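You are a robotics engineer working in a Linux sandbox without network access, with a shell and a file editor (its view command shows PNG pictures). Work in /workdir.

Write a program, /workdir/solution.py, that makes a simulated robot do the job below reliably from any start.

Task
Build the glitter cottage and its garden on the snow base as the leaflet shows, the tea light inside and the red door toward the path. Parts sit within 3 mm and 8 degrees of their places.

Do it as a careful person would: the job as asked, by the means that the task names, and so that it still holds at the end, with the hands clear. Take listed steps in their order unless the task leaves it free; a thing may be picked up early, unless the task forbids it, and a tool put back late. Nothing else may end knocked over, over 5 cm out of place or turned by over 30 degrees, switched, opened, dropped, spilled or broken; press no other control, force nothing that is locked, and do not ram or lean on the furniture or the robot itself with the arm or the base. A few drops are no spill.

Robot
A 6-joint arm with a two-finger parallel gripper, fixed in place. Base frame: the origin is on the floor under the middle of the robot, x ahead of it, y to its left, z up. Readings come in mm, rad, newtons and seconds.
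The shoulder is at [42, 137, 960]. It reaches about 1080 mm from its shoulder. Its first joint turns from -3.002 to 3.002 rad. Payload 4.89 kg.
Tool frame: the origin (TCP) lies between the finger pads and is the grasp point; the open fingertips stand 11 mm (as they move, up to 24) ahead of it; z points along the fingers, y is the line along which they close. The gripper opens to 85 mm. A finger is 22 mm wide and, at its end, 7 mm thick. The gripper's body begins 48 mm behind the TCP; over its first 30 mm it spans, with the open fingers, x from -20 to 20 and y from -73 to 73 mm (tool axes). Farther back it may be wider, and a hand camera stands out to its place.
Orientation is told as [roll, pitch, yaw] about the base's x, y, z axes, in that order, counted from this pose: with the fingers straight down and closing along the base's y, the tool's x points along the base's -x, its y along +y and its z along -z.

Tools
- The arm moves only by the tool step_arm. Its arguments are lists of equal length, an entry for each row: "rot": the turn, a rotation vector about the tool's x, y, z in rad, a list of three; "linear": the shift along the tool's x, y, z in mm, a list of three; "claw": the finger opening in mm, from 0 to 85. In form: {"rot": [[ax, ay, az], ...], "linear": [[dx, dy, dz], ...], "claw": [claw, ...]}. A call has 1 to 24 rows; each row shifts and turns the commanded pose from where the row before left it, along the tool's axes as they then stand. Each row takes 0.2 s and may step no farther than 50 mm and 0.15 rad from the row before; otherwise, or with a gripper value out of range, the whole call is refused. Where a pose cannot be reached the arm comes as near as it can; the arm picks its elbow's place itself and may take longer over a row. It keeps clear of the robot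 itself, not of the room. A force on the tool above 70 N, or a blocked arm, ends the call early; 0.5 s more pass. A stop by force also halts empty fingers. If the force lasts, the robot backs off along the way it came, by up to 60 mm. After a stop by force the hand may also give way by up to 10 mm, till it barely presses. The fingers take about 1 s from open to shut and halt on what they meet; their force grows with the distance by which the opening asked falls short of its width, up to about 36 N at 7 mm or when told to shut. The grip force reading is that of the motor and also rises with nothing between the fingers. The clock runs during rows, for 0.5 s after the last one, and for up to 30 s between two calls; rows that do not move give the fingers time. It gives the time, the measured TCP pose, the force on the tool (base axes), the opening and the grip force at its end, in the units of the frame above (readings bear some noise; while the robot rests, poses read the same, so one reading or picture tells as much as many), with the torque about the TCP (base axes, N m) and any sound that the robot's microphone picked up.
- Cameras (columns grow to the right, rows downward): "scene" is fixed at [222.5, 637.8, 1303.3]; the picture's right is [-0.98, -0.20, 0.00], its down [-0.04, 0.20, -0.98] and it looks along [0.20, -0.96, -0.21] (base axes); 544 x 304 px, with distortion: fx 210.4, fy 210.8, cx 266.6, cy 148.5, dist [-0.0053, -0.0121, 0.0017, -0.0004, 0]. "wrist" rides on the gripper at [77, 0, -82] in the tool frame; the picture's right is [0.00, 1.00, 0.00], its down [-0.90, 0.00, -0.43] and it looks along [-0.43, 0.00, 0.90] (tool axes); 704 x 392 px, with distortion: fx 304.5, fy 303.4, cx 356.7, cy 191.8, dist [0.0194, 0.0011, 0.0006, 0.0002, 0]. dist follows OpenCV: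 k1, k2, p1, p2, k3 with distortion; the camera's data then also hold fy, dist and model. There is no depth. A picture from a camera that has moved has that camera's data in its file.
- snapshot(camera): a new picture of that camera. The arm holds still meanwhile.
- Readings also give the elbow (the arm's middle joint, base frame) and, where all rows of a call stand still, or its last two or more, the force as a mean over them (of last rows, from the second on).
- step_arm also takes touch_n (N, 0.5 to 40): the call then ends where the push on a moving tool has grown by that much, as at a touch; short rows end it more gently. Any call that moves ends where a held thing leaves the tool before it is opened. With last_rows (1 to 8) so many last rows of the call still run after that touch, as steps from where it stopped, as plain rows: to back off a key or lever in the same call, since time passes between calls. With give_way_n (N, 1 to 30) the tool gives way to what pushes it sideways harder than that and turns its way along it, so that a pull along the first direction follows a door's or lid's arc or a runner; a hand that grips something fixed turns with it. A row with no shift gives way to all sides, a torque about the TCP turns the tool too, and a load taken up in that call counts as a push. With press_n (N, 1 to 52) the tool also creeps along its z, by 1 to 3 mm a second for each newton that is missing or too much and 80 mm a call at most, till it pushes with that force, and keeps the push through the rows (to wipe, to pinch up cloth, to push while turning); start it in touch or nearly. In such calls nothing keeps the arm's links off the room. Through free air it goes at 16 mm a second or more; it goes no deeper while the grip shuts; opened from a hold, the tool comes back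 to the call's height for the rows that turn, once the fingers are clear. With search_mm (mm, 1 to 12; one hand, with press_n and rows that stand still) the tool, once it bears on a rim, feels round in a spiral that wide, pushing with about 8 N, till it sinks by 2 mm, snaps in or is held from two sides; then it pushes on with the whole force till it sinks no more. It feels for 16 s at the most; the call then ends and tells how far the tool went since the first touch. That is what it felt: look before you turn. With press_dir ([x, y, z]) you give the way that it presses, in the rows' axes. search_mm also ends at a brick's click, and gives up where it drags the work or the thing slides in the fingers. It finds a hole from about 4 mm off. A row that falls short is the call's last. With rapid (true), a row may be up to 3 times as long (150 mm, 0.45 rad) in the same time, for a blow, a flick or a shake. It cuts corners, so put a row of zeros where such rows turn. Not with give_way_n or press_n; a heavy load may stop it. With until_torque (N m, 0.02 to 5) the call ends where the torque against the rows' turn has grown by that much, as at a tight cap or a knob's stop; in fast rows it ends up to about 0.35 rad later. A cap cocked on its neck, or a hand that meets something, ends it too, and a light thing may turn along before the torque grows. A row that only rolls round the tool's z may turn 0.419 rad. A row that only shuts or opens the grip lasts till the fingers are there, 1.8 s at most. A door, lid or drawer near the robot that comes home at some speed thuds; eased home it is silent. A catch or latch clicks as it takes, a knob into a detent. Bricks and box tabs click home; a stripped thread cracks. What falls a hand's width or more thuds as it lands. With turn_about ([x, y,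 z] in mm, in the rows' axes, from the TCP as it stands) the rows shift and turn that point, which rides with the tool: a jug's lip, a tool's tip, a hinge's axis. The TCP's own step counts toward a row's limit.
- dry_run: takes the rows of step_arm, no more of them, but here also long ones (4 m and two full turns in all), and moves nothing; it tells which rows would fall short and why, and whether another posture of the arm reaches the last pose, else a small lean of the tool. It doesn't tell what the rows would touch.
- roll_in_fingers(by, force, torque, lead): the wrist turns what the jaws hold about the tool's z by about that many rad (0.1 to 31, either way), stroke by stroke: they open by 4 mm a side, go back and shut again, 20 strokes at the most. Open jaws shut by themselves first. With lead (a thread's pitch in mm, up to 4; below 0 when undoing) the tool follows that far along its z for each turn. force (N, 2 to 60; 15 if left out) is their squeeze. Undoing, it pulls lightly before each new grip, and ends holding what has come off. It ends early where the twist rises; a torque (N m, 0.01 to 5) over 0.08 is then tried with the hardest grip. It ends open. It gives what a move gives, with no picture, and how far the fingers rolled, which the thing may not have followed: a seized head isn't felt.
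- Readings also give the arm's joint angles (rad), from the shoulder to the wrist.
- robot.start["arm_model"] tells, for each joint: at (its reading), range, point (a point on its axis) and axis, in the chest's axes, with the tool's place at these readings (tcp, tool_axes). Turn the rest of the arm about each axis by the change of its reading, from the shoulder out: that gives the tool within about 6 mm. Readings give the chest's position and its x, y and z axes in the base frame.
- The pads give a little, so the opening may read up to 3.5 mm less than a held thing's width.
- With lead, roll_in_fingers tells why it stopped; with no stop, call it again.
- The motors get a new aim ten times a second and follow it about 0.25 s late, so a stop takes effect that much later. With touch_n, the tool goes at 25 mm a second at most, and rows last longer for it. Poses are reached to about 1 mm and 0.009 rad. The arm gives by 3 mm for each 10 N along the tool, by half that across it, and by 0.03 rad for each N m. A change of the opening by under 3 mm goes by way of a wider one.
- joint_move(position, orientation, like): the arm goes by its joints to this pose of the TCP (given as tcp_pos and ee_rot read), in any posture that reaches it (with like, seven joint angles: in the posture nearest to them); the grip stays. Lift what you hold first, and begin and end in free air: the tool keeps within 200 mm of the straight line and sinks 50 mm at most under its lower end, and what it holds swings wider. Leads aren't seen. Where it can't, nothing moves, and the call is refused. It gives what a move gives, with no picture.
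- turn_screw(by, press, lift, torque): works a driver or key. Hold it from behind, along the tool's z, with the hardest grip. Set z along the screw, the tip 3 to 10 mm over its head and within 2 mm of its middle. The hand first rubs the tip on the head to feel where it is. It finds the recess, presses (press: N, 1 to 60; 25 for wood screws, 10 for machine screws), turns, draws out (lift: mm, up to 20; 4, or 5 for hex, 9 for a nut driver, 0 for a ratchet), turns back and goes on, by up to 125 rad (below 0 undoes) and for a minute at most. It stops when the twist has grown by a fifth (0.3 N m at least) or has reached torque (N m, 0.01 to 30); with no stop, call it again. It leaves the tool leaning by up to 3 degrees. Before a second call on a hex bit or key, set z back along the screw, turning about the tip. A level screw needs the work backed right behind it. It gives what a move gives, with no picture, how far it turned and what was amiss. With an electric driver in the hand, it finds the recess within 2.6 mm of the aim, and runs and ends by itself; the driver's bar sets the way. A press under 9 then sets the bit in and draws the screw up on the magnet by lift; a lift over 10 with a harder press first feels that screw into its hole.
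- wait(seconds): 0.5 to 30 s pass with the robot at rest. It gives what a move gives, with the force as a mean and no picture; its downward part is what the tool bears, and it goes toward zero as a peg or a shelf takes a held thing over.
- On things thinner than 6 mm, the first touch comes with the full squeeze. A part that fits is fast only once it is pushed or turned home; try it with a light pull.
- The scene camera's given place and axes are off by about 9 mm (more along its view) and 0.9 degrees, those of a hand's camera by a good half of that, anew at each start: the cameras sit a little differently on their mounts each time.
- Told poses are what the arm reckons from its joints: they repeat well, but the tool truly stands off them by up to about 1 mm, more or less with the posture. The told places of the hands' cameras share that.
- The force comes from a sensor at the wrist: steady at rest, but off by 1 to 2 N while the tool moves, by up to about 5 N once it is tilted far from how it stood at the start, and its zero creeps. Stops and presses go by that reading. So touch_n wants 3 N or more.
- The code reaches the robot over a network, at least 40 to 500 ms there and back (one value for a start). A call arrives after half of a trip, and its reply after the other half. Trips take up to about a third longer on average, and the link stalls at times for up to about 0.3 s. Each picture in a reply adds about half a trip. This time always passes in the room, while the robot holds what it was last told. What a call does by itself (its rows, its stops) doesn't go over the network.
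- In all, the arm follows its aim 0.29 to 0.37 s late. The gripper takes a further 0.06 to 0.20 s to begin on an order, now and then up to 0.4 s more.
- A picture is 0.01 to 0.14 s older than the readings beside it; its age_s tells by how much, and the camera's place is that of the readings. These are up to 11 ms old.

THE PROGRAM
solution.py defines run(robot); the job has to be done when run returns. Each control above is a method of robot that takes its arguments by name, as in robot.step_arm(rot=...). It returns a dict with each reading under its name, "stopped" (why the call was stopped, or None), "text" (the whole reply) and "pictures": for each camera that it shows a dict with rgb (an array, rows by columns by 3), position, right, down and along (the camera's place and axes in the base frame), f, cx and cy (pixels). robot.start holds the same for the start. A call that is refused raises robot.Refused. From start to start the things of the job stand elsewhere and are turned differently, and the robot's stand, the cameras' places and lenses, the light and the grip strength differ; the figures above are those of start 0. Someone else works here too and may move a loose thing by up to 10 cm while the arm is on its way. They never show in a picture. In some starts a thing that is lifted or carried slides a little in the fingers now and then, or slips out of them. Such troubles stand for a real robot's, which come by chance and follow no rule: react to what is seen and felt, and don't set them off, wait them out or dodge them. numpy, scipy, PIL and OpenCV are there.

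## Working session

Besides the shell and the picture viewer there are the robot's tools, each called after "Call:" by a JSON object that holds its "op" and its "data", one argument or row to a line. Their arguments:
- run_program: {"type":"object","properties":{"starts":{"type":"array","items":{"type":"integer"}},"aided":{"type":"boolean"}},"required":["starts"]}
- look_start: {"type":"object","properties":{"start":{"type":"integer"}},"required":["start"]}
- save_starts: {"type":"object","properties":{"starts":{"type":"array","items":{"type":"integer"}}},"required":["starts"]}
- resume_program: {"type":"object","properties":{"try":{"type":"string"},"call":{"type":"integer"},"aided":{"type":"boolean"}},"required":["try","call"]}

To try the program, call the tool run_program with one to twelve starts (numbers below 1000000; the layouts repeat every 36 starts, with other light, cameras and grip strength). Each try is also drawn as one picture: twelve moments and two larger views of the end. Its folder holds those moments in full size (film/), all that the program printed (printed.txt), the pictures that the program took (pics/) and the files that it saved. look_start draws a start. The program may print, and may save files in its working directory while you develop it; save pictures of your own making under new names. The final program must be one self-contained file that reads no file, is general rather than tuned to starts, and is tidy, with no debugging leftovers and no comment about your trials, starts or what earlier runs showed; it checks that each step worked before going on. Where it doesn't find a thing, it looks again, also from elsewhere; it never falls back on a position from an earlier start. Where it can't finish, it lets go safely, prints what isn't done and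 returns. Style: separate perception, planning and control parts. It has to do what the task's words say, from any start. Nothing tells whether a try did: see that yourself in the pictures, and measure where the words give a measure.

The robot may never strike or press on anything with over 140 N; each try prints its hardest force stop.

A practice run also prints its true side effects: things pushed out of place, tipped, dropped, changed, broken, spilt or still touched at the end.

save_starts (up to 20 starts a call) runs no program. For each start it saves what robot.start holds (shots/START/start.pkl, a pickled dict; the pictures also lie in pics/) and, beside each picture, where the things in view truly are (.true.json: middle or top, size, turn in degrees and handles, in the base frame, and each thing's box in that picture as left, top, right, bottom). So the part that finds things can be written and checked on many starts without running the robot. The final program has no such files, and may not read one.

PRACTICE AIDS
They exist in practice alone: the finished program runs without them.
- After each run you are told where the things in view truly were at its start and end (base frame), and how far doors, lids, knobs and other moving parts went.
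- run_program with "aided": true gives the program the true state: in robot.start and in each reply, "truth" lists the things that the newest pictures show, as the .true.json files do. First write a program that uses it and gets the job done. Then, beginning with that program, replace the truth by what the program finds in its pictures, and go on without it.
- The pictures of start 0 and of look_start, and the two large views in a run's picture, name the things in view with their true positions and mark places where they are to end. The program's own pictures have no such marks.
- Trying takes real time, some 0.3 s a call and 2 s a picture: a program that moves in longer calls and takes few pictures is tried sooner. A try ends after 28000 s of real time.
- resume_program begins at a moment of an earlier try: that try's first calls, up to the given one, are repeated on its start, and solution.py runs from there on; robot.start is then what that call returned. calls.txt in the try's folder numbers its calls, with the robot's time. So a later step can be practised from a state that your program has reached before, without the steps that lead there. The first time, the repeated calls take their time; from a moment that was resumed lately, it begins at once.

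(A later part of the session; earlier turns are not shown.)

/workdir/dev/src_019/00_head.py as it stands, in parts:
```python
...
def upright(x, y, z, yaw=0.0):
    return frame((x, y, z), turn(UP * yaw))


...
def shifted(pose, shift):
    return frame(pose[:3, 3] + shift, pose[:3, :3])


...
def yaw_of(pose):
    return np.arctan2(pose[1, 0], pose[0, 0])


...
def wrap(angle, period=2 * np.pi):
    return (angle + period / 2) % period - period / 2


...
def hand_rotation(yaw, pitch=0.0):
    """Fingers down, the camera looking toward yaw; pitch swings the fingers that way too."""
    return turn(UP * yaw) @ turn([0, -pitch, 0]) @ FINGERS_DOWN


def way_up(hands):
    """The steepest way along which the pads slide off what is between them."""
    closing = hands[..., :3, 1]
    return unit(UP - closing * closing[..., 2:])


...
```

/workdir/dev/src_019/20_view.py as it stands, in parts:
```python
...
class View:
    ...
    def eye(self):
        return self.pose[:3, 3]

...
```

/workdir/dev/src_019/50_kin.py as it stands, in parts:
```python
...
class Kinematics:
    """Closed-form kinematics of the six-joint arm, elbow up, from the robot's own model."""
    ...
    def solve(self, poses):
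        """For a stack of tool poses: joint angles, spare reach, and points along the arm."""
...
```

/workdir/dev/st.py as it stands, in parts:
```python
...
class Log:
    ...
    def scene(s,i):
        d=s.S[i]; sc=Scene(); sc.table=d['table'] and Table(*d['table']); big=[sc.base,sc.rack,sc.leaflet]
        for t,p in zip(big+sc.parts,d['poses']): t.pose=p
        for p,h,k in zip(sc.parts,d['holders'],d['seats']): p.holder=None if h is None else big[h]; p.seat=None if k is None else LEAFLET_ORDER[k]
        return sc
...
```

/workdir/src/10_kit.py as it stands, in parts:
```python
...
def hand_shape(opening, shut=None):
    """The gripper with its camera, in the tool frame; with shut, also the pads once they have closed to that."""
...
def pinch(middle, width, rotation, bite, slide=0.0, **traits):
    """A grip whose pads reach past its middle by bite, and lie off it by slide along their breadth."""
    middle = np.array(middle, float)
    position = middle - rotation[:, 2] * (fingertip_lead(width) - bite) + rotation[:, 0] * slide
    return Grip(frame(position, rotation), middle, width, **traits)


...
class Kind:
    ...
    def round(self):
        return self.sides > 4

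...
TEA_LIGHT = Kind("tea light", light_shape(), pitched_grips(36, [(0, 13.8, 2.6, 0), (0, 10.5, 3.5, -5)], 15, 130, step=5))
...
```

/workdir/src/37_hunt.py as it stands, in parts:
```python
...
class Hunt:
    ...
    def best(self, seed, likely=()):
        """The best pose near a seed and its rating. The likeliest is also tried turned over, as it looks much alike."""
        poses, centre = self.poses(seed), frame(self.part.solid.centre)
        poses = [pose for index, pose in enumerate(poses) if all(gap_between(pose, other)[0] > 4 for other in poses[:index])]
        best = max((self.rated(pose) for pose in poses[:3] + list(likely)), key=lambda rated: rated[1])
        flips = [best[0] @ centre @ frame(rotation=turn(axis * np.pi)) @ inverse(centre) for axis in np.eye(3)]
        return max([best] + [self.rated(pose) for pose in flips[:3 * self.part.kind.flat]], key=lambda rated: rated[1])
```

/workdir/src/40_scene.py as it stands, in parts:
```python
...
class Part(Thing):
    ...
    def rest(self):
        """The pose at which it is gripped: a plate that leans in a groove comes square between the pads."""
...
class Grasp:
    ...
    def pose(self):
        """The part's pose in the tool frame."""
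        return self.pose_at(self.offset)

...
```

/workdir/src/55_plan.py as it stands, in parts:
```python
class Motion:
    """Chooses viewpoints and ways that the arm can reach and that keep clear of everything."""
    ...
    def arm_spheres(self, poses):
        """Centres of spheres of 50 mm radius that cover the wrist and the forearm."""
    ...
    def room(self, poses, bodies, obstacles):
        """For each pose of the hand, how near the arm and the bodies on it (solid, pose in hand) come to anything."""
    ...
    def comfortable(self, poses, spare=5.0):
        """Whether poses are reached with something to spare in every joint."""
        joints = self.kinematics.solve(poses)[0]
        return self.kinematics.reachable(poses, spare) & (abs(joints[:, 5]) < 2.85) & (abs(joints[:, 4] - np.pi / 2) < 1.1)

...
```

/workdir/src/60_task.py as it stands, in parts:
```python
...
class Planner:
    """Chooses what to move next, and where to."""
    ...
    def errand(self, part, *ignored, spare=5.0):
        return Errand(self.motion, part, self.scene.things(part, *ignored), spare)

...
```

Call:
{"op": "run_program", "data": {
  "starts": [42,44,51,52,53,60,64,71],
  "aided": true
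}}

```text
start 42: the program ran to its end; ended at 1116 s after 563 calls; force stops 0; side effects: none; picture: runs/020_start42/film.png
truly, at the start (base frame, mm): snow base middle [962.0, 77.0, 757.0], turned -89.0 degrees; door gable middle [968.0, 295.0, 805.0], turned -81.0 degrees; window gable middle [1016.0, 303.0, 805.0], turned -81.0 degrees; side wall middle [885.0, 281.0, 784.0], turned -81.0 degrees; picket fence middle [797.0, 266.0, 773.0], turned -81.0 degrees; side wall middle [928.0, 288.0, 784.0], turned -81.0 degrees; picket fence middle [841.0, 274.0, 773.0], turned -81.0 degrees; snowy roof middle [932.0, -124.0, 785.0], turned 55.0 degrees; battery tea light middle [801.0, -83.0, 767.0], turned 49.0 degrees; green brush tree middle [831.0, -14.0, 783.0], turned 36.0 degrees; green brush tree middle [834.0, -247.0, 783.0], turned 165.0 degrees; cream brush tree middle [910.0, -267.0, 783.0], turned 7.0 degrees; toy snowman middle [806.0, 116.0, 777.0], turned -36.0 degrees; toy lantern post middle [830.0, -201.0, 782.0], turned -115.0 degrees
truly, at the end (base frame, mm): snow base middle [919.0, 80.0, 757.0], turned -103.0 degrees; door gable middle [916.0, 80.0, 804.0], turned -103.0 degrees; side wall middle [954.0, 107.0, 793.0], turned -13.0 degrees; picket fence middle [866.0, 151.0, 772.0], turned -103.0 degrees; side wall middle [938.0, 39.0, 793.0], turned 167.0 degrees; picket fence middle [839.0, 39.0, 772.0], turned -103.0 degrees; snowy roof middle [946.0, 73.0, 847.0], turned 77.0 degrees; green brush tree middle [987.0, 150.0, 790.0], turned -18.0 degrees; green brush tree middle [948.0, -15.0, 790.0], turned -64.0 degrees; cream brush tree middle [915.0, 158.0, 790.0], turned 55.0 degrees; toy snowman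 middle [881.0, 6.0, 784.0], turned -101.0 degrees; toy lantern post middle [886.0, 118.0, 789.0], turned -49.0 degrees; slotted drying rack middle [907.0, 283.0, 758.0], turned -81.0 degrees; cottage leaflet middle [1159.0, 90.0, 883.0], turned -90.0 degrees
cpu 92

start 44: the program ran to its end; ended at 957 s after 477 calls; force stops 0; side effects: none; picture: runs/020_start44/film.png
truly, at the start (base frame, mm): snow base middle [892.0, 62.0, 757.0], turned -172.0 degrees; door gable middle [962.0, 285.0, 805.0], turned -98.0 degrees; window gable middle [1009.0, 278.0, 805.0], turned -98.0 degrees; side wall middle [878.0, 297.0, 784.0], turned -98.0 degrees; picket fence middle [790.0, 309.0, 773.0], turned -98.0 degrees; side wall middle [921.0, 290.0, 784.0], turned -98.0 degrees; picket fence middle [833.0, 303.0, 773.0], turned -98.0 degrees; snowy roof middle [1014.0, -272.0, 785.0], turned -13.0 degrees; battery tea light middle [883.0, -269.0, 767.0], turned 141.0 degrees; green brush tree middle [840.0, -141.0, 783.0], turned -22.0 degrees; green brush tree middle [870.0, -88.0, 783.0], turned 106.0 degrees; cream brush tree middle [810.0, -206.0, 783.0], turned -40.0 degrees; toy snowman middle [893.0, -150.0, 777.0], turned 124.0 degrees; toy lantern post middle [945.0, -173.0, 782.0], turned -95.0 degrees; slotted drying rack middle [899.0, 294.0, 758.0], turned -98.0 degrees
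truly, at the end (base frame, mm): snow base middle [871.0, 70.0, 757.0], turned -172.0 degrees; door gable middle [870.0, 73.0, 804.0], turned -171.0 degrees; side wall middle [909.0, 47.0, 793.0], turned -82.0 degrees; picket fence middle [918.0, 146.0, 772.0], turned 9.0 degrees; side wall middle [840.0, 37.0, 793.0], turned -82.0 degrees; picket fence middle [803.0, 129.0, 772.0], turned 8.0 degrees; snowy roof middle [875.0, 42.0, 847.0], turned 9.0 degrees; green brush tree middle [962.0, 33.0, 790.0], turned 151.0 degrees; green brush tree middle [794.0, 8.0, 790.0], turned -138.0 degrees; cream brush tree middle [942.0, 103.0, 790.0], turned 148.0 degrees; toy snowman middle [789.0, 78.0, 784.0], turned -171.0 degrees; toy lantern post middle [895.0, 114.0, 789.0], turned -166.0 degrees; cottage leaflet middle [1159.0, 40.0, 883.0], turned -90.0 degrees; slotted drying rack middle [897.0, 294.0, 758.0], turned -98.0 degrees
cpu 76

start 51: the program ran to its end; ended at 913 s after 463 calls; force stops 0; side effects: none; picture: runs/020_start51/film.png
truly, at the start (base frame, mm): snow base middle [904.0, 28.0, 757.0], turned -88.0 degrees; door gable middle [934.0, 217.0, 805.0], turned -90.0 degrees; window gable middle [982.0, 217.0, 805.0], turned -90.0 degrees; side wall middle [849.0, 217.0, 784.0], turned -90.0 degrees; picket fence middle [760.0, 217.0, 773.0], turned -90.0 degrees; side wall middle [893.0, 217.0, 784.0], turned -90.0 degrees; picket fence middle [804.0, 217.0, 773.0], turned -90.0 degrees; snowy roof middle [935.0, -276.0, 785.0], turned -71.0 degrees; battery tea light middle [731.0, 81.0, 767.0], turned 150.0 degrees; green brush tree middle [758.0, -208.0, 783.0], turned -147.0 degrees; green brush tree middle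 [933.0, -138.0, 783.0], turned 123.0 degrees; cream brush tree middle [759.0, -49.0, 783.0], turned 72.0 degrees; toy snowman middle [820.0, -336.0, 777.0], turned -111.0 degrees
truly, at the end (base frame, mm): snow base middle [893.0, 42.0, 757.0], turned -88.0 degrees; door gable middle [891.0, 42.0, 804.0], turned -88.0 degrees; side wall middle [921.0, 78.0, 793.0], turned 2.0 degrees; picket fence middle [824.0, 98.0, 772.0], turned -88.0 degrees; side wall middle [922.0, 8.0, 793.0], turned 2.0 degrees; picket fence middle [827.0, -19.0, 772.0], turned -88.0 degrees; snowy roof middle [922.0, 43.0, 847.0], turned -88.0 degrees; green brush tree middle [941.0, 129.0, 790.0], turned 144.0 degrees; green brush tree middle [946.0, -42.0, 790.0], turned 175.0 degrees; cream brush tree middle [869.0, 116.0, 790.0], turned 14.0 degrees; toy snowman middle [876.0, -39.0, 784.0], turned -90.0 degrees; toy lantern post middle [853.0, 71.0, 789.0], turned -56.0 degrees; cottage leaflet middle [1109.0, -10.0, 883.0], turned -90.0 degrees; slotted drying rack middle [873.0, 217.0, 758.0], turned -90.0 degrees
cpu 59

start 52: the program ran to its end; ended at 1094 s after 583 calls; force stops 0; side effects: none; picture: runs/020_start52/film.png
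truly, at the start (base frame, mm): snow base middle [950.0, 26.0, 757.0], turned -82.0 degrees; door gable middle [982.0, 238.0, 805.0], turned -88.0 degrees; window gable middle [1029.0, 240.0, 805.0], turned -88.0 degrees; side wall middle [897.0, 234.0, 784.0], turned -88.0 degrees; picket fence middle [808.0, 231.0, 773.0], turned -88.0 degrees; side wall middle [941.0, 236.0, 784.0], turned -88.0 degrees; picket fence middle [852.0, 232.0, 773.0], turned -88.0 degrees; snowy roof middle [1036.0, -307.0, 785.0], turned 155.0 degrees; battery tea light middle [864.0, -282.0, 767.0], turned -89.0 degrees; green brush tree middle [800.0, -321.0, 783.0], turned -22.0 degrees; green brush tree middle [790.0, -29.0, 783.0], turned 34.0 degrees; cream brush tree middle [835.0, -128.0, 783.0], turned -34.0 degrees; toy snowman middle [930.0, -156.0, 777.0], turned 122.0 degrees; toy lantern post middle [869.0, -183.0, 782.0], turned -113.0 degrees
truly, at the end (base frame, mm): snow base middle [928.0, 40.0, 757.0], turned -75.0 degrees; door gable middle [926.0, 39.0, 804.0], turned -76.0 degrees; side wall middle [946.0, 80.0, 793.0], turned 14.0 degrees; picket fence middle [848.0, 79.0, 772.0], turned -76.0 degrees; side wall middle [964.0, 13.0, 793.0], turned -166.0 degrees; picket fence middle [877.0, -34.0, 772.0], turned 105.0 degrees; snowy roof middle [955.0, 46.0, 847.0], turned 104.0 degrees; green brush tree middle [998.0, -31.0, 790.0], turned -91.0 degrees; green brush tree middle [955.0, 134.0, 790.0], turned -41.0 degrees; cream brush tree middle [888.0, 107.0, 790.0], turned -40.0 degrees; toy snowman middle [929.0, -43.0, 784.0], turned -79.0 degrees; toy lantern post middle [881.0, 58.0, 789.0], turned -88.0 degrees; cottage leaflet middle [1159.0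, -10.0, 883.0], turned -90.0 degrees; slotted drying rack middle [920.0, 235.0, 758.0], turned -88.0 degrees
cpu 68

start 53: the program ran to its end; ended at 254 s after 81 calls; force stops 0; side effects: none; picture: runs/020_start53/film.png
truly, at the start (base frame, mm): snow base middle [864.0, 17.0, 757.0], turned -89.0 degrees; door gable middle [926.0, 261.0, 805.0], turned -86.0 degrees; window gable middle [974.0, 264.0, 805.0], turned -86.0 degrees; side wall middle [842.0, 255.0, 784.0], turned -86.0 degrees; picket fence middle [753.0, 249.0, 773.0], turned -86.0 degrees; side wall middle [885.0, 258.0, 784.0], turned -86.0 degrees; picket fence middle [797.0, 252.0, 773.0], turned -86.0 degrees; snowy roof middle [910.0, -227.0, 785.0], turned -64.0 degrees; battery tea light middle [1095.0, -240.0, 767.0], turned 168.0 degrees; green brush tree middle [748.0, 90.0, 783.0], turned 180.0 degrees; green brush tree middle [982.0, -113.0, 783.0], turned 120.0 degrees; cream brush tree middle [798.0, -246.0, 783.0], turned -95.0 degrees; toy snowman middle [805.0, -152.0, 777.0], turned 12.0 degrees; toy lantern post middle [808.0, -200.0, 782.0], turned -68.0 degrees
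truly, at the end (base frame, mm): snow base middle [864.0, 17.0, 757.0], turned -89.0 degrees; door gable middle [926.0, 261.0, 805.0], turned -86.0 degrees; window gable middle [974.0, 264.0, 805.0], turned -86.0 degrees; side wall middle [842.0, 255.0, 784.0], turned -86.0 degrees; picket fence middle [753.0, 249.0, 773.0], turned -86.0 degrees; side wall middle [885.0, 258.0, 784.0], turned -86.0 degrees; picket fence middle [797.0, 252.0, 773.0], turned -86.0 degrees; snowy roof middle [910.0, -227.0, 785.0], turned -64.0 degrees; battery tea light middle [1162.0, -275.0, 767.0], turned 172.0 degrees; green brush tree middle [748.0, 90.0, 783.0], turned 180.0 degrees; green brush tree middle [982.0, -113.0, 783.0], turned 120.0 degrees; cream brush tree middle [798.0, -246.0, 783.0], turned -95.0 degrees; toy snowman middle [805.0, -152.0, 777.0], turned 12.0 degrees; toy lantern post middle [808.0, -200.0, 782.0], turned -68.0 degrees; cottage leaflet middle [1110.0, 43.0, 883.0], turned -90.0 degrees; slotted drying rack middle [863.0, 256.0, 758.0], turned -86.0 degrees
Stopped: the arm finds no way to bring the tea light to its place.
Not done: the tea light is not in its place.
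Not done: the window gable is not in its place.
Not done: the door gable is not in its place.
Not done: the side wall is not in its place.
Not done: the side wall is not in its place.
Not done: the roof is not in its place.
Not done: the green tree is not in its place.
Not done: the green tree is not in its place.
Not done: the cream tree is not in its place.
Not done: the lantern is not in its place.
Not done: the snowman is not in its place.
Not done: the fence is not in its place.
Not done: the fence is not in its place.
cpu 95

start 60: the program ran to its end; ended at 1304 s after 619 calls; force stops 0; side effects: none; picture: runs/020_start60/film.png
truly, at the start (base frame, mm): snow base middle [892.0, 112.0, 757.0], turned 115.0 degrees; door gable middle [981.0, 329.0, 805.0], turned -91.0 degrees; window gable middle [1029.0, 329.0, 805.0], turned -91.0 degrees; side wall middle [897.0, 330.0, 784.0], turned -91.0 degrees; picket fence middle [808.0, 331.0, 773.0], turned -91.0 degrees; side wall middle [941.0, 330.0, 784.0], turned -91.0 degrees; picket fence middle [852.0, 331.0, 773.0], turned -91.0 degrees; snowy roof middle [1011.0, -213.0, 785.0], turned 33.0 degrees; battery tea light middle [931.0, -87.0, 767.0], turned -130.0 degrees; green brush tree middle [833.0, -204.0, 783.0], turned 86.0 degrees; green brush tree middle [799.0, -265.0, 783.0], turned -149.0 degrees; cream brush tree middle [881.0, -220.0, 783.0], turned -56.0 degrees; toy snowman middle [794.0, -66.0, 777.0], turned -57.0 degrees; toy lantern post middle [813.0, -139.0, 782.0], turned -78.0 degrees
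truly, at the end (base frame, mm): snow base middle [871.0, 122.0, 757.0], turned 115.0 degrees; window gable middle [818.0, 97.0, 804.0], turned 115.0 degrees; side wall middle [860.0, 78.0, 793.0], turned 25.0 degrees; picket fence middle [971.0, 173.0, 759.0], turned 67.0 degrees; side wall middle [831.0, 141.0, 793.0], turned -154.0 degrees; picket fence middle [851.0, 330.0, 773.0], turned -90.0 degrees; snowy roof middle [845.0, 110.0, 847.0], turned 116.0 degrees; green brush tree middle [862.0, 23.0, 790.0], turned -108.0 degrees; green brush tree middle [789.0, 177.0, 790.0], turned -106.0 degrees; cream brush tree middle [922.0, 63.0, 790.0], turned 141.0 degrees; toy snowman middle [854.0, 202.0, 784.0], turned 118.0 degrees; toy lantern post middle [920.0, 112.0, 789.0], turned 117.0 degrees; cottage leaflet middle [1159.0, 90.0, 883.0], turned -90.0 degrees; slotted drying rack middle [917.0, 330.0, 758.0], turned -91.0 degrees
Stopped: the arm finds no way to bring the fence to its place.
Not done: the fence is not in its place.
Not done: the fence is not in its place.
cpu 181

start 64: the program ran to its end; ended at 848 s after 431 calls; force stops 0; side effects: none; picture: runs/020_start64/film.png
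truly, at the start (base frame, mm): snow base middle [908.0, 47.0, 757.0], turned -90.0 degrees; door gable middle [926.0, 276.0, 805.0], turned -100.0 degrees; window gable middle [973.0, 268.0, 805.0], turned -100.0 degrees; side wall middle [842.0, 291.0, 784.0], turned -100.0 degrees; picket fence middle [755.0, 306.0, 773.0], turned -100.0 degrees; side wall middle [886.0, 283.0, 784.0], turned -100.0 degrees; picket fence middle [798.0, 299.0, 773.0], turned -100.0 degrees; snowy roof middle [946.0, -243.0, 785.0], turned -89.0 degrees; battery tea light middle [827.0, -307.0, 767.0], turned -53.0 degrees; green brush tree middle [774.0, 34.0, 783.0], turned 169.0 degrees; green brush tree middle [949.0, -113.0, 783.0], turned 104.0 degrees; cream brush tree middle [776.0, -73.0, 783.0], turned -150.0 degrees; toy snowman middle [890.0, -106.0, 777.0], turned -99.0 degrees; toy lantern post middle [733.0, -232.0, 782.0], turned -102.0 degrees
truly, at the end (base frame, mm): snow base middle [896.0, 57.0, 757.0], turned -90.0 degrees; door gable middle [893.0, 58.0, 804.0], turned -90.0 degrees; side wall middle [924.0, 93.0, 793.0], turned 1.0 degrees; picket fence middle [828.0, 115.0, 772.0], turned 90.0 degrees; side wall middle [924.0, 23.0, 793.0], turned 0.0 degrees; picket fence middle [828.0, 0.0, 772.0], turned 90.0 degrees; snowy roof middle [924.0, 58.0, 847.0], turned -90.0 degrees; green brush tree middle [946.0, 143.0, 790.0], turned -2.0 degrees; green brush tree middle [946.0, -28.0, 790.0], turned -156.0 degrees; cream brush tree middle [873.0, 133.0, 790.0], turned 160.0 degrees; toy snowman middle [876.0, -23.0, 784.0], turned -93.0 degrees; toy lantern post middle [856.0, 88.0, 789.0], turned -22.0 degrees; cottage leaflet middle [1109.0,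 40.0, 883.0], turned -90.0 degrees; slotted drying rack middle [864.0, 287.0, 758.0], turned -100.0 degrees
cpu 46

start 71: the program ran to its end; ended at 889 s after 445 calls; force stops 0; side effects: none; picture: runs/020_start71/film.png
truly, at the start (base frame, mm): snow base middle [900.0, -10.0, 757.0], turned -90.0 degrees; door gable middle [937.0, 262.0, 805.0], turned -92.0 degrees; window gable middle [984.0, 260.0, 805.0], turned -92.0 degrees; side wall middle [852.0, 264.0, 784.0], turned -92.0 degrees; picket fence middle [763.0, 268.0, 773.0], turned -92.0 degrees; side wall middle [896.0, 263.0, 784.0], turned -92.0 degrees; picket fence middle [807.0, 266.0, 773.0], turned -92.0 degrees; snowy roof middle [873.0, -345.0, 785.0], turned 169.0 degrees; battery tea light middle [751.0, -307.0, 767.0], turned 65.0 degrees; green brush tree middle [906.0, -233.0, 783.0], turned -88.0 degrees; green brush tree middle [960.0, -183.0, 783.0], turned 168.0 degrees; cream brush tree middle [738.0, -12.0, 783.0], turned 113.0 degrees; toy snowman middle [819.0, -180.0, 777.0], turned -137.0 degrees; toy lantern post middle [745.0, -130.0, 782.0], turned -95.0 degrees
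truly, at the end (base frame, mm): snow base middle [894.0, 6.0, 757.0], turned -90.0 degrees; door gable middle [891.0, 6.0, 804.0], turned -90.0 degrees; side wall middle [923.0, 41.0, 793.0], turned 0.0 degrees; picket fence middle [827.0, 65.0, 772.0], turned -91.0 degrees; side wall middle [922.0, -29.0, 793.0], turned 0.0 degrees; picket fence middle [826.0, -51.0, 772.0], turned -90.0 degrees; snowy roof middle [922.0, 6.0, 847.0], turned -90.0 degrees; green brush tree middle [945.0, 91.0, 790.0], turned -178.0 degrees; green brush tree middle [944.0, -79.0, 790.0], turned -93.0 degrees; cream brush tree middle [873.0, 81.0, 790.0], turned 52.0 degrees; toy snowman middle [874.0, -74.0, 784.0], turned -90.0 degrees; toy lantern post middle [855.0, 37.0, 789.0], turned -86.0 degrees; cottage leaflet middle [1109.0, -10.0, 883.0], turned -90.0 degrees
cpu 44
```

```bash
cd /workdir/dev; python brief.py 020; grep -n "" ../runs/020_start53/notes.txt | sed -n '28,75p' | cut -c1-150
```

```text
##### 020_start42
 |0 TL cal 0.98 <stage tree> p30 <slide snow base (-0.59 -44.00 -0.01 | 0 -0 -244)> |89 WG <slide rack (-14.60 -3.44 0.07 | -0 0 -436)> p40 JAM@121 JAM@125 |141 DG p20 |166 SW <slide rack (13.29 9.83 -0.71 | 5 0 438)> |206 SW p10 |235 ro p10 |258 GT p30 |298 GT p30 refit?@305:0.40 TROUBLE@307(green tree is not where it was) fallen@324(l1 r0.97) p30 refit?@329:0.46 SLID@333 TROUBLE@336(green tree did not come up as it should) fallen@352(l1 r1.04) p30 refit?@354:0.47 |383 CT p30 |408 la p20 |435 sn |474 fe |511 fe |553 en t1085.10
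##### 020_start44
 |0 TL cal 0.98 <slide snow base (21.48 -12.80 -0.04 | 0 0 -0)> p15 refit?@41:0.00 TROUBLE@41(tea light is not where it was) fallen@58(l0 r1.43) p5 |81 WG <slide rack (0.00 0.00 0.00 | 0 0 -140)> p40 |117 DG <slide rack (-0.23 -0.74 -0.48 | -0 -5 125)> p30 |161 SW |192 SW |218 ro p30 SLID@230 |243 GT SLID@257 TROUBLE@257(green tree has slid too far in fingers) <stage tree> p21 odd@259:210 TROUBLE@259(something on table has moved) <stage tree> p22 SLID@296 |309 GT p20 |332 CT |364 la p10 |393 sn |419 fe |446 fe |466 en t919.50
##### 020_start51
 |0 TL cal 0.98 <slide snow base (-10.96 -10.24 0.05 | 0 -0 -0)> refit?@40:0.00 TROUBLE@40(tea light is not where it was) fallen@56(l0 r1.42) |79 WG <slide rack (-11.32 -27.78 0.07 | -0 -0 -0)> p20 |120 DG <slide rack (12.79 28.88 -0.47 | 6 3 5)> p10 |155 SW |180 SW |203 ro p10 |223 GT p10 |262 GT p10 |296 CT p10 |316 la p10 |340 sn <stage snowman> p20 SLID@374 |400 fe |433 fe |456 en t891.60
##### 020_start52
 |0 TL cal 0.98 <slide snow base (-12.80 -21.48 0.06 | 0 0 122)> <slide snow base (2.03 -1.66 0.13 | 4 -1 11)> p10 |71 WG <slide rack (-2.13 -44.95 0.18 | -0 0 -140)> p40 |115 DG p10 |145 SW <slide rack (-2.24 45.18 0.26 | 8 -0 141)> |206 SW p10 |240 ro p40 |268 GT p10 |310 GT p30 SLID@325 SLID@327 refit?@334:0.03 TROUBLE@334(green tree is not where it was) fallen@350(l89 r1.19) <stage tree> p60 p30 SLID@379 TROUBLE@383(green tree has slid too far in fingers) <stage tree> p31 p30 |418 CT p10 |448 la p10 |476 sn |505 fe |538 fe |573 en t1061.80
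##### 020_start53
 |0 TL cal 0.98 <stage light> p40 refit?@29:0.03 TROUBLE@29(tea light is not where it was) fallen@47(l0 r1.35) TROUBLE@47(arm finds no way to bring tea light to its place) TROUBLE@56(arm finds no way to bring tea light to its place) TROUBLE@64(arm finds no way to bring tea light to its place) TROUBLE@72(arm finds no way to bring tea light to its place) TROUBLE@80(arm finds no way to bring tea light to its place)
##### 020_start60
 |0 TL cal 0.98 <slide snow base (18.53 16.78 -0.04 | 0 0 -0)> |71 WG <slide rack (-0.00 -0.00 0.00 | -0 0 -436)> p40 JAM@127 JAM@157 JAM@165 JAM@181 JAM@197 |212 DG p30 |246 SW <slide rack (-0.69 -0.68 -1.86 | -0 -3 421)> TROUBLE@269(side wall slipped out of fingers) !!@270 stopped in row 1: the held thing left the tool; the comma..now the measured one None TROUBLE@270(stopped in row 1: held thing left tool; commande) SLID@291 |306 SW <stage wall> p30 odd@308:471 TROUBLE@308(something on table has moved) <stage wall> p30 |379 ro p30 |400 GT p20 |434 GT p30 |468 CT p30 SLID@478 |493 la |528 sn |556 fe !!@569 stopped in row 14: the held thing left the tool; the comm..now the measured one None TROUBLE@569(fence slipped out of fingers) fallen@586(l98 r1.38) TROUBLE@586(arm finds no way to bring fence to its place) TROUBLE@594(arm finds no way to bring fence to its place) TROUBLE@602(arm finds no way to bring fence to its place) TROUBLE@610(arm finds no way to bring fence to its place) TROUBLE@618(arm finds no way to bring fence to its place)
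##### 020_start64
 |0 TL cal 0.98 <slide snow base (-10.59 -10.62 0.00 | -0 -0 -0)> <stage light> p30 |74 WG p30 |93 DG p10 |120 SW |148 SW |178 ro p20 |202 GT |230 GT p10 |270 CT p10 |293 la p10 |334 sn |359 fe |382 fe |420 en t811.00
##### 020_start71
 |0 TL cal 0.98 <slide snow base (-13.84 -5.78 -0.06 | -0 0 -0)> p10 |62 WG <slide rack (1.12 -29.98 -0.06 | -0 -0 -0)> p20 |97 DG <slide rack (-1.10 32.24 0.29 | 4 1 8)> p20 |141 SW |166 SW |199 ro p30 |222 GT p10 |249 GT p10 |277 CT p10 |303 la p10 |330 sn |363 fe |400 fe |434 en t851.60
28:[38]   loose cream tree [ 798.38 -246.65] 0.77 0.66 1117.12
29:[38]   loose green tree [ 982.3 -113.1] 0.83 0.51 1218.86
30:[38]   loose green tree [747.74  89.3 ] 0.97 0.55 481.47
31:[38]   loose lantern [ 808.45 -200.02] 0.96 0.41 718.12
32:[38]   seed tea light [1162.86 -274.92  766.44]
33:[47]    hunted [1162.18 -275.23  766.89] 0.36 0.93 112.54 0.53
34:[47]   fallen tea light [1162.18 -275.23  766.89] 0.36 1.35
35:[47] TROUBLE the arm finds no way to bring the tea light to its place 
36:[56] base [1.0, 1.0, 1.0, 1.0] [864.77  17.08 763.05]
37:[56] leaflet [1014.58   22.61  750.66] (np.float64(0.6345686060504222), np.float64(102190.93198139737))
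38:[56] rack [862.78 256.47] 0.81 4.97
39:[56] rack [851.8 255.8] 0.56 0.00
40:[56] rack [856.16 256.17] 0.49 0.87
41:[56]   loose roof [ 910.45 -227.22] 0.89 0.70 11662.59
42:[56]   loose tea light [1163.03 -275.02] 0.88 0.56 605.56
43:[56]   loose snowman [ 805.49 -151.93] 0.82 0.49 1330.07
44:[56]   loose cream tree [ 798.38 -245.77] 0.75 0.64 1168.03
45:[56]   loose cream tree [ 789.6  -233.49] 0.38 0.01 1166.74
46:[56]   loose cream tree [ 974.   -343.91] 0.12 0.28 990.61
47:[56]   loose cream tree [ 921.47 -345.24] 0.12 0.29 987.46
48:[56]   loose green tree [ 982.73 -112.94] 0.82 0.46 1158.59
49:[56]   loose green tree [748.28  89.57] 0.89 0.51 856.00
50:[56]   loose lantern [ 808.77 -199.71] 0.96 0.37 703.74
51:[56] TROUBLE the arm finds no way to bring the tea light to its place 
52:[64] base [1.0, 1.0, 1.0, 1.0] [864.31  16.95 763.31]
53:[64] leaflet [1013.68   42.99  751.36] (np.float64(0.6891591252597709), np.float64(96056.9440247734))
54:[64] rack [861.89 256.14] 0.84 5.10
55:[64] rack [850.85 255.42] 0.59 0.00
56:[64] rack [844.3  255.34] 0.39 0.00
57:[64]   loose roof [ 910.09 -227.07] 0.90 0.65 14421.92
58:[64]   loose tea light [1162.82 -274.63] 0.89 0.57 613.21
59:[64]   loose snowman [ 805.17 -152.  ] 0.80 0.38 1489.15
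60:[64]   loose cream tree [ 798.47 -246.46] 0.83 0.65 1250.70
61:[64]   loose green tree [ 982.27 -112.88] 0.86 0.48 1338.47
62:[64]   loose green tree [747.73  89.37] 0.88 0.54 956.80
63:[64]   loose lantern [ 808.57 -199.8 ] 0.95 0.44 761.62
64:[64] TROUBLE the arm finds no way to bring the tea light to its place 
65:[72] base [1.0, 1.0, 1.0, 1.0] [864.46  17.04 762.83]
66:[72] leaflet [1013.82   42.91  750.88] (np.float64(0.6878695464767692), np.float64(109258.91080632832))
67:[72] rack [862.32 256.6 ] 0.84 5.12
68:[72] rack [851.61 256.07] 0.62 0.00
69:[72] rack [844.8  255.55] 0.41 0.00
70:[72]   loose roof [ 910.35 -227.4 ] 0.92 0.69 13612.30
71:[72]   loose tea light [1162.52 -274.32] 0.90 0.57 764.80
72:[72]   loose snowman [ 805.3  -152.08] 0.84 0.55 1334.60
73:[72]   loose cream tree [ 798.38 -246.43] 0.77 0.66 1138.81
74:[72]   loose green tree [ 982.42 -112.94] 0.84 0.51 1225.36
75:[72]   loose green tree [747.84  89.52] 0.94 0.56 485.32
```

View /workdir/runs/020_start53/film.png

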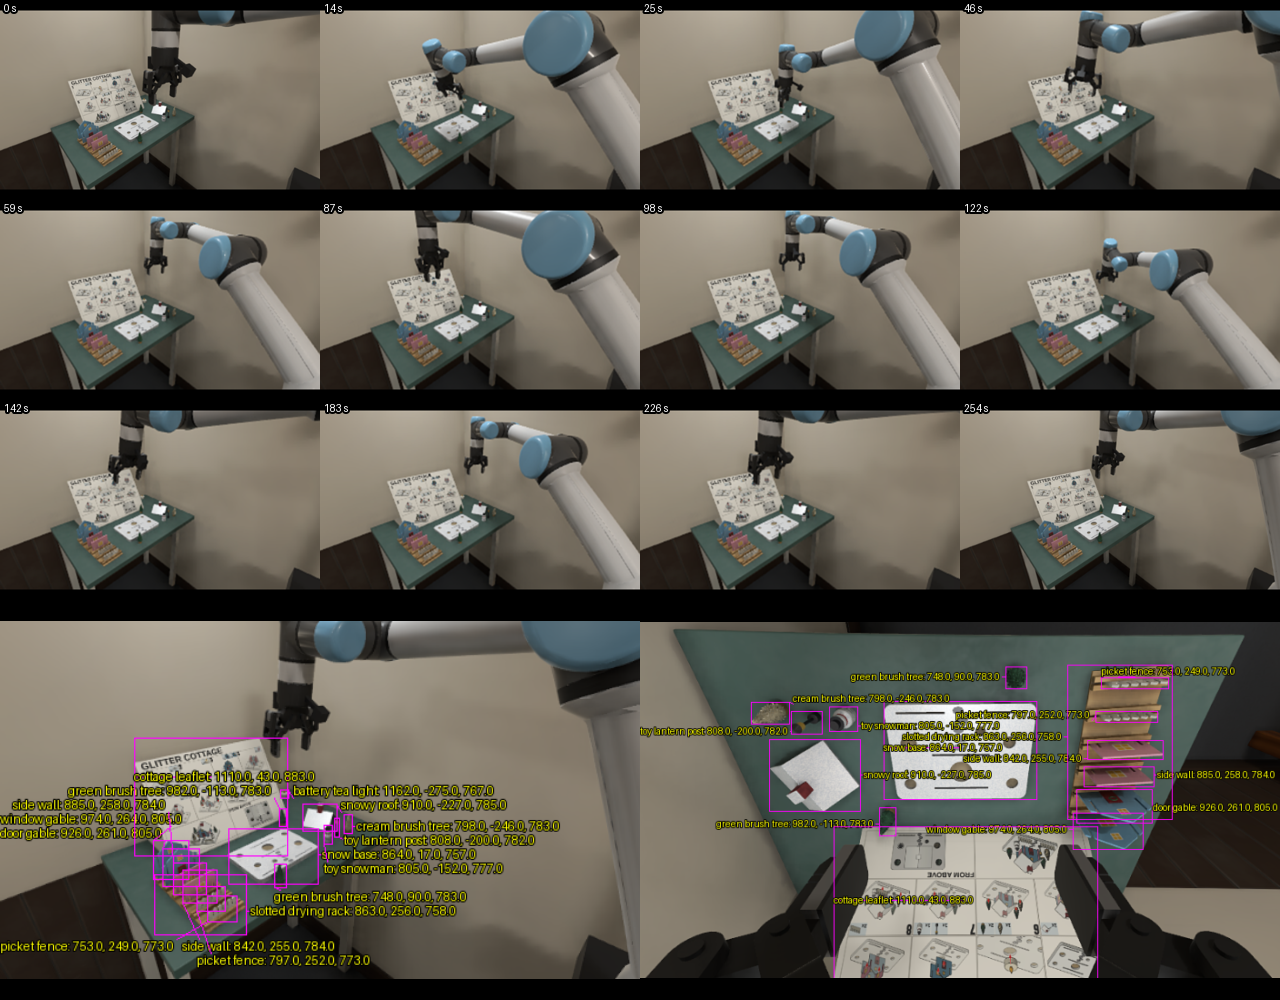

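```bash
cd /workdir/dev; cat scn.py | head -30; cat > t47.py <<'EOF'
from st import *
L=Log('020_start53'); i=sorted(L.S)[-1]; sc=L.scene(i); M=Motion(Kinematics(L.R.start),sc); P=Planner(M)
t=[p for p in sc.parts if p.kind is TEA_LIGHT][0]; print(t.centre, sc.table.pose[:3,3], sc.table.half, sc.table.wall_gaps, sc.leaflet.pose[:3,3], M.kinematics.tool_length, M.kinematics.origin)
def pitch(g): return int(round(np.degrees(np.arctan2(-g.pose[2,0],-g.pose[2,2]))))
e=P.errand(t)
for row in t.kind.rows:
    if 35<abs(pitch(row[0]))<100:
        H=np.array([t.rest@g.pose for g in row]); sh=hand_shape(49,36)
        for g,h in zip(row,H):
            y=np.degrees(wrap(yaw_of(h)-np.pi)); Hs=np.array([shifted(h,r*way_up(h)) for r in (0,20,45)])
            if M.comfortable(Hs).all():
                a=M.room(Hs,[(sh,np.eye(4))],[sc.leaflet,sc.base])
                if a.min()>-25:
                    S=M.arm_spheres(Hs)
                    print(pitch(row[0]),g.middle[2].round(1),round(y),g.cost<99,'all',M.room(Hs,[(sh,np.eye(4))],e.obstacles).round(1),'fixed',a.round(1),'arm',M.room(Hs,[],[sc.leaflet,sc.base]).round(1),'low',S[0,:,2].min().round(),[o.name for o in e.obstacles if M.room(Hs,[(sh,np.eye(4))],[o]).min()<M.room(Hs,[(sh,np.eye(4))],[]).min()-.1 and M.room(Hs,[(sh,np.eye(4))],[o]).min()<2])
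EOF
timeout 300 python t47.py | head -50; cat ../src/50_kin.py
```

```text
from common import *
load("0","1","2","3","4","5","6")
def note(*a): pass
SC=pickle.load(open('/workdir/dev/scenes.pkl','rb'))
def setup(s):
    d=SC[s]; sc=Scene(); sc.table=Table(*d['table'])
    for t,p in zip([sc.base,sc.rack,sc.leaflet]+sc.parts,d['poses']): t.pose=p.copy()
    for p in sc.parts:
        p.nose_seen=True
        if p.kind.flat: p.holder=sc.rack
    sc.table.learn_walls(sc.rack,sc.things(sc.leaflet))
    return sc,Planner(Motion(Kinematics(d["start"]),sc))
COL={'white':(250,250,250),'wood':(80,140,190),'paper':(200,225,235),'blue':(190,130,60),'pink':(170,130,230),'red':(30,30,170),'fir':(40,90,20),'straw':(150,200,220),'black':(0,0,0),'socket':(120,150,170),'hand':(90,90,90)}
def top(sc,label='',k=.55,extra=()):
    im=np.full((int(680*k),int(880*k),3),60,'u1'); T=inverse(sc.table.pose)
    def px(P): q=apply(T,P); return np.round(np.c_[440-q[:,1],290-q[:,0]]*k).astype('i4')
    cv2.fillConvexPoly(im,px(np.array([sc.table.point(a,b) for a,b in((-1,-1),(-1,1),(1,1),(1,-1))])),(110,130,80))
    P=[(apply(t.pose,p.corners),p.colour) for t in list(sc.things())+list(extra) for p in t.solid.pieces if p.colour!='shade']
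    for c,col in sorted(P,key=lambda a:a[0][:,2].max()):
        h=cv2.convexHull(px(c)); cv2.fillConvexPoly(im,h,COL.get(col,(215,215,215))); cv2.polylines(im,[h],True,tuple(int(.7*x) for x in COL.get(col,(215,215,215))))
    a=np.linspace(-2,2,200)
    for r in (922,1033): cv2.polylines(im,[px(np.c_[60+r*np.cos(a),r*np.sin(a),0*a])],False,(0,0,255))
    cv2.putText(im,str(label),(5,20),0,.6,(255,255,255),2); return im
if __name__=='__main__':
    cv2.imwrite('/workdir/view/a.png',sheet([top(setup(int(s))[0],s) for s in sys.argv[1:]],4))
[1162.52 -274.33  766.07] [948.    20.   749.31] [258. 366.] [-4. -4.] [1013.82   42.91  750.88] 242.05009999999996 [ 59.9  -0.1 960.1]

# =============================================================================
# Planning
# =============================================================================

class Kinematics:
    """Closed-form kinematics of the six-joint arm, elbow up, from the robot's own model."""

    def __init__(self, start):
        model = start["arm_model"]
        points = np.array(model["point"]) + start["chest position"]
        lateral = heading(model["at"][0] + np.pi / 2)
        flat = points - np.outer((points - points[0]) @ lateral, lateral)
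        self.origin = points[0]
        self.upper_arm = norm(flat[3] - flat[1])
        self.forearm = norm(flat[4] - flat[3])
        self.wrist_link = norm(flat[6] - flat[5] - np.array(model["axis"][6]) * (
            (flat[6] - flat[5]) @ model["axis"][6]))
        self.tool_length = (np.array(model["tcp"]) - model["point"][5]) @ model["axis"][6]
        self.side_offset = (points[5] - points[0]) @ lateral
        self.limits = np.array(model["range"])[[0, 1, 3, 4, 5, 6]]

    def solve(self, poses):
        """For a stack of tool poses: joint angles, spare reach, and points along the arm."""
        poses = np.asarray(poses).reshape(-1, 4, 4)
        tool_x, tool_z = poses[:, :3, 0], poses[:, :3, 2]
        centre = poses[:, :3, 3] - self.tool_length * tool_z - self.origin
        radius = np.maximum(norm(centre[:, :2]), self.side_offset + 1)
        pan = np.arctan2(centre[:, 1], centre[:, 0]) - np.arcsin(self.side_offset / radius)
        radial = np.stack([np.cos(pan), np.sin(pan), 0 * pan], 1)
        lateral = np.cross(UP, radial)
        link = unit(np.cross(tool_z, lateral))
        wrist = centre - self.wrist_link * link - self.side_offset * lateral
        out, up = (wrist * radial).sum(1), wrist[:, 2]
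        span = np.hypot(out, up)
        a, b = self.upper_arm, self.forearm
        bend = np.arccos(np.clip((span ** 2 - a * a - b * b) / (2 * a * b), -1, 1))
        lift = np.arctan2(out, up) - np.arctan2(b * np.sin(bend), a + b * np.cos(bend))
        pitch = lift + bend + np.arctan2(link[:, 2], (link * radial).sum(1))
        swing = np.arccos(np.clip((tool_z * lateral).sum(1), -1, 1))
        roll = np.arctan2((tool_x * np.cross(link, tool_z)).sum(1), -(tool_x * link).sum(1))
        joints = np.stack([pan, lift, bend, pitch, swing, roll], 1)
        elbow = a * (np.sin(lift)[:, None] * radial + np.cos(lift)[:, None] * UP)
        links = dict(elbow=elbow + self.origin, wrist=wrist + self.origin, centre=centre + self.origin,
                     lateral=lateral, link=link)
        return joints, a + b - span, links

    def rotation(self, joints):
        pan, lift, bend, pitch, swing, roll = joints
        return (turn(UP * pan) @ turn([0, lift + bend - pitch, 0]) @ turn([np.pi / 2 - swing, 0, 0])
                @ FINGERS_DOWN @ turn(UP * roll))

    def reachable(self, poses, spare=6.0):
        joints, reach, _ = self.solve(poses)
        inside = (joints > self.limits[:, 0] + 0.06) & (joints < self.limits[:, 1] - 0.06)
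        return inside.all(1) & (reach > spare)

    def sweep(self, a, b, step=40.0):
        """Poses from just after a up to b that turn the wrist the way its joints allow."""
        (first, last), _, links = self.solve([a, b])
        count = max(norm(b[:3, 3] - a[:3, 3]) / step, norm(np.diff(links["centre"], axis=0))[0] / step,
                    abs(last - first)[3:].sum() / 0.12, gap_between(a, b)[1] / 0.12, 1)
        poses = []
        for share in np.linspace(0, 1, int(np.ceil(count)) + 1)[1:-1]:
            rotation = self.rotation(first + share * (last - first))
            position = links["centre"].T @ [1 - share, share] + self.tool_length * rotation[:, 2]
            position[2] = a[2, 3] + share * (b[2, 3] - a[2, 3])
            poses.append(frame(position, rotation))
        return poses + [b]
```

```bash
cd /workdir/dev; cat > t48.py <<'EOF'
from st import *
L=Log('020_start53'); i=sorted(L.S)[-1]; sc=L.scene(i); M=Motion(Kinematics(L.R.start),sc); P=Planner(M); K=M.kinematics
print(K.upper_arm,K.forearm,K.wrist_link,K.side_offset,K.limits.round(2).tolist())
t=[p for p in sc.parts if p.kind is TEA_LIGHT][0]; sh=hand_shape(49,36)
for p in range(40,95,5):
    g=pinch((0,0,13.8),36,hand_rotation(0,np.radians(p)),2.6); best=[]
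    for y in range(-50,20,5):
        h=upright(*t.pose[:3,3],np.radians(y))@g.pose; j,r,l=K.solve(h)
        best.append((r[0],y,j[0],M.room([h],[(sh,np.eye(4))],[])[0],M.room([h],[],[sc.leaflet])[0],M.room([h],[(sh,np.eye(4))],[sc.leaflet])[0],l['centre'][0],l['wrist'][0]))
    b=max(best,key=lambda b:b[0]); print(p,*[np.round(x,1) for x in b])
EOF
timeout 300 python t48.py
```

```text
425.01655116692643 391.93801652671107 99.96054191163174 133.9873399782285 [[-2.97, 2.97], [-1.66, 1.95], [0.03, 2.86], [-1.15, 4.76], [-2.97, 2.97], [-3.05, 3.05]]
40 -66.4 -10 [-0.4  1.6  0.   2.3  1.4 -0.2] -54.4 -54.4 -54.4 [ 996.4 -245.   963.6] [ 873.5 -339.   900.3]
45 -57.0 -10 [-0.4  1.7  0.   2.4  1.4 -0.2] -53.2 -53.2 -53.2 [ 979.8 -242.1  948.2] [ 861.8 -337.8  878.4]
50 -50.3 -10 [-0.4  1.7  0.   2.6  1.4 -0.1] -52.5 -52.5 -52.5 [ 964.6 -239.4  931.3] [ 852.1 -337.2  855.6]
55 -46.3 -10 [-0.4  1.7  0.   2.7  1.4 -0.1] -69.1 -52.4 -69.1 [ 950.8 -237.   913.1] [ 844.3 -337.1  832. ]
60 -45.3 -10 [-0.4  1.7  0.   2.8  1.4 -0.1] -115.4 -52.9 -115.4 [ 938.7 -234.9  893.8] [ 838.6 -337.5  807.9]
65 -47.1 -10 [-0.4  1.8  0.   2.9  1.4 -0.1] -160.4 -53.9 -160.4 [ 928.3 -233.   873.5] [ 835.1 -338.5  783.4]
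70 -51.8 -15 [-0.4  1.8  0.   3.   1.5 -0. ] -203.8 -36.7 -203.8 [ 924.3 -210.5  852.4] [ 841.6 -321.3  758.5]
75 -59.2 -15 [-0.4  1.8  0.   3.1  1.4 -0. ] -245.2 -38.1 -245.2 [ 917.7 -208.7  830.5] [ 842.5 -322.7  734. ]
80 -69.2 -15 [-0.4  1.9  0.   3.3  1.4 -0. ] -284.4 -40.0 -284.4 [ 912.9 -207.4  808.2] [ 845.6 -324.6  709.8]
85 -81.6 -15 [-0.4  1.9  0.   3.4  1.4 -0. ] -321.0 -42.5 -321.0 [ 910.  -206.7  785.5] [ 850.7 -327.1  685.9]
90 -96.4 -15 [-0.4  1.9  0.   3.5  1.4 -0. ] -354.8 -45.6 -354.8 [ 909.1 -206.4  762.6] [ 857.8 -330.2  662.7]
```

```bash
cd /workdir/dev; cat t31.py; grep -n "" ../runs/020_start60/notes.txt | awk -F'[][]' '($2>=246 && $2<=312) || ($2>=556 && $2<=586)' | grep -v -e loose -e settled -e 'as much' -e rack -e shows | cut -d: -f2- | cut -c1-140; timeout 100 python t31.py 020_start60 578 582 586 567
```

```text
from st import *
L=Log(sys.argv[1]); ims=[]
for i in map(int,sys.argv[2:]):
    v=L.view(i); sc=L.scene(i); h=L.held(i,sc)
    items=[(t,sc.things()) for t in sc.things() if isinstance(t,Part)]
    ims.append(overlay(globals(),v,items,k=1)); cv2.putText(ims[-1],str(i),(5,20),0,.7,(0,0,255),2)
    print(i,[(t['name'],t['centre'],t.get('tilt')) for t in L.truth(i) if 'gable' in t['name']])
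show(ims)
[246]   refit snow base (0.14 0.38 0.19 | 0 1 0) 0.93 290.72
[246]   refit door gable (0.01 0.08 -0.12 | 19 2 -3) 0.78 127.82
[246]   seated (0.01 0.08 -0.12 | 19 2 -3)
[246] == side wall 446.20
[249]   odd 0.00
[254]   floor 2.92 -2.56 True [-0.1  0.   1.5]
[256]   slide grip 18.00 35.40 [-0.09 -0.18  0.99]
[257]   slid 18.00 35.00 [0.1 1.1 4.1]
[260]   plan side wall 1.46 0.00 3 seat
[263]   refit side wall (-0.95 0.26 -0.18 | 31 -1 0) 0.99 88.64
[263]   odd 0.00
[266]   refit side wall (0.16 -0.08 0.21 | -0 1 0) 0.95 242.02
[267]   gripped 2.90 32.30 [ 0.01 -0.39  1.25] (-0.00 -0.20 0.58 | 6 -4 1)
[268]   held [-0.05  0.1  -0.62  2.71  3.33 -0.92] 0.97
[269] TROUBLE the side wall slipped out of the fingers 
[270]    !! stopped in row 1: the held thing left the tool; the commanded pose is now the measured one None
[270] TROUBLE stopped in row 1: the held thing left the tool; the commanded pose is now the measured one 
[279] base [0.99, 1.0, 1.0, 1.0] [869.69 120.79 763.53]
[279] leaflet [1061.53   70.98  751.65] (np.float64(0.6302633403615908), np.float64(105430.56180287054))
[279]   plan side wall 1.46 0.00 3 seat
[281]   refit side wall (-0.64 -0.15 -0.01 | -1 -1 4) 0.91 87.37
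[281]   odd 0.00
[284]   refit side wall (0.43 0.31 -0.40 | 0 2 -4) 0.85 198.49
[285]   gripped 2.90 32.80 [-0.24 -0.02  1.54] (0.02 0.56 -0.71 | 0 -6 5)
[286]   held [ 0.18  0.11  0.04  3.66  2.74 -1.01] 0.97
[288]   rim [0. 0. 0.] 0.00
[288]   held [ 0.25  0.09 -0.1   2.53  2.88 -0.98] 0.99
[291]   refit snow base (0.52 -1.06 0.25 | -2 1 1) 0.96 322.72
[291]   rim [ 0.  -4.5  0. ] 5.32
[291]   SLID [ 0.17  0.09  3.76  3.1  -3.12 -1.  ]
[291]   held [ 0.33  0.12  4.17  4.12 -3.39 -0.92] 1.00
[291]   odd 0.00
[293]   refit snow base (0.11 0.01 0.02 | 1 0 -0) 0.98 297.58
[293]   rim [0. 0. 0.] 0.00
[293]   held [ 0.18  0.11  4.69  3.5  -1.52  0.17] 0.96
[299]   refit snow base (-0.13 0.33 -0.10 | -0 -0 -0) 0.91 324.46
[299]   rim [0. 0. 0.] 0.00
[299]   held [ 0.26  0.09  4.6   4.9  -0.68 -0.49] 1.00
[301]   entry [0. 0.] 36.40 [ 0.03 -0.13  0.33] 0
[303]   down 0.20 [-0.84 -0.16  4.22]
[306]   refit snow base (0.16 -0.10 0.09 | -0 0 -0) 0.97 330.31
[306]   refit side wall (-0.13 0.22 0.16 | 2 1 11) 0.98 77.16
[306]   seated (-0.13 0.22 0.16 | 2 1 11)
[306] == side wall 581.70
[306]   plan side wall 1.67 30.00 3 [894.97 330.88 755.9 ]
[308]   refit side wall (0.42 -0.39 0.04 | -4 -1 0) 0.72 100.20
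[308]   odd 470.54
[308] TROUBLE something on the table has moved 
[556]   refit snow base (-0.03 0.06 -0.07 | -1 -0 -0) 0.95 223.47
[556]   refit snowman (0.44 -0.02 -0.10 | 0 -8 -0) 0.85 90.65
[556]   seated (0.44 -0.02 -0.10 | 0 -8 -0)
[556] == fence 1067.70
[556]   plan fence 3.04 0.00 3 seat
[558]   refit fence (-0.71 -0.77 0.44 | -19 -2 1) 0.97 99.23
[558]   odd 0.00
[563]   refit fence (-0.08 -0.24 0.25 | -15 -1 -7) 0.86 233.58
[564]   gripped 2.90 33.00 [-0.01 -0.57  1.42] (-0.50 -0.12 0.63 | 2 -2 2)
[565]   held [ 0.59  0.02 -0.71  1.38 -0.32  1.15] 0.94
[567]   rim [-0.5  1.   0. ] 0.14
[567]   held [ 0.59 -0.04 -0.75  2.26  1.2   2.26] 1.00
[569]    !! stopped in row 14: the held thing left the tool; the commanded pose is now the measured one None
[569] TROUBLE the fence slipped out of the fingers 
[577] base [0.99, 0.99, 1.0, 0.99] [869.7  120.73 763.2 ]
[577] leaflet [1061.84   72.41  750.76] (np.float64(0.6301818565432795), np.float64(116994.85978461539))
[577]   seed fence [970.   174.   753.67]
[586]    hunted [970.56 173.79 758.52] 97.98 0.95 260.63 0.48
[586]    hunted [955.22  97.09 768.49] 4.20 0.19 207.03 -0.38
[586]    hunted [906.   203.7  771.99] 6.58 0.21 219.41 -0.43
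[586]    hunted [968.57 174.67 758.73] 81.16 0.37 268.88 0.46
[586]    hunted [968.6  174.65 758.73] 81.09 0.37 268.81 0.45
[586]    hunted [970.56 173.79 758.53] 97.99 0.95 260.62 0.48
[586]    hunted [970.56 173.79 758.53] 97.99 0.95 260.62 0.48
[586]    hunted [955.22  97.09 768.49] 4.20 0.19 207.03 -0.38
[586]    hunted [906.   203.7  771.99] 6.58 0.21 219.41 -0.43
[586]    hunted [968.61 174.65 758.72] 81.17 0.37 268.80 0.45
[586]    hunted [968.61 174.67 758.72] 81.10 0.37 268.70 0.46
[586]    hunted [970.56 173.79 758.52] 97.99 0.95 260.63 0.48
[586]   fallen fence [970.56 173.79 758.53] 97.99 1.38
[586] TROUBLE the arm finds no way to bring the fence to its place Traceback (most recent call last):
  File "/workdir/dev/t31.py", line 4, in <module>
    v=L.view(i); sc=L.scene(i); h=L.held(i,sc)
  File "/workdir/dev/st.py", line 15, in view
    d=s.S[i]; b=type('B',(),dict(grey=d['grey'],gain=d['gain'])); return View(s.R.picture(i-1),d['hand'],d['mount'],d['opening'],b)
      ~~~^^^
KeyError: 578
```

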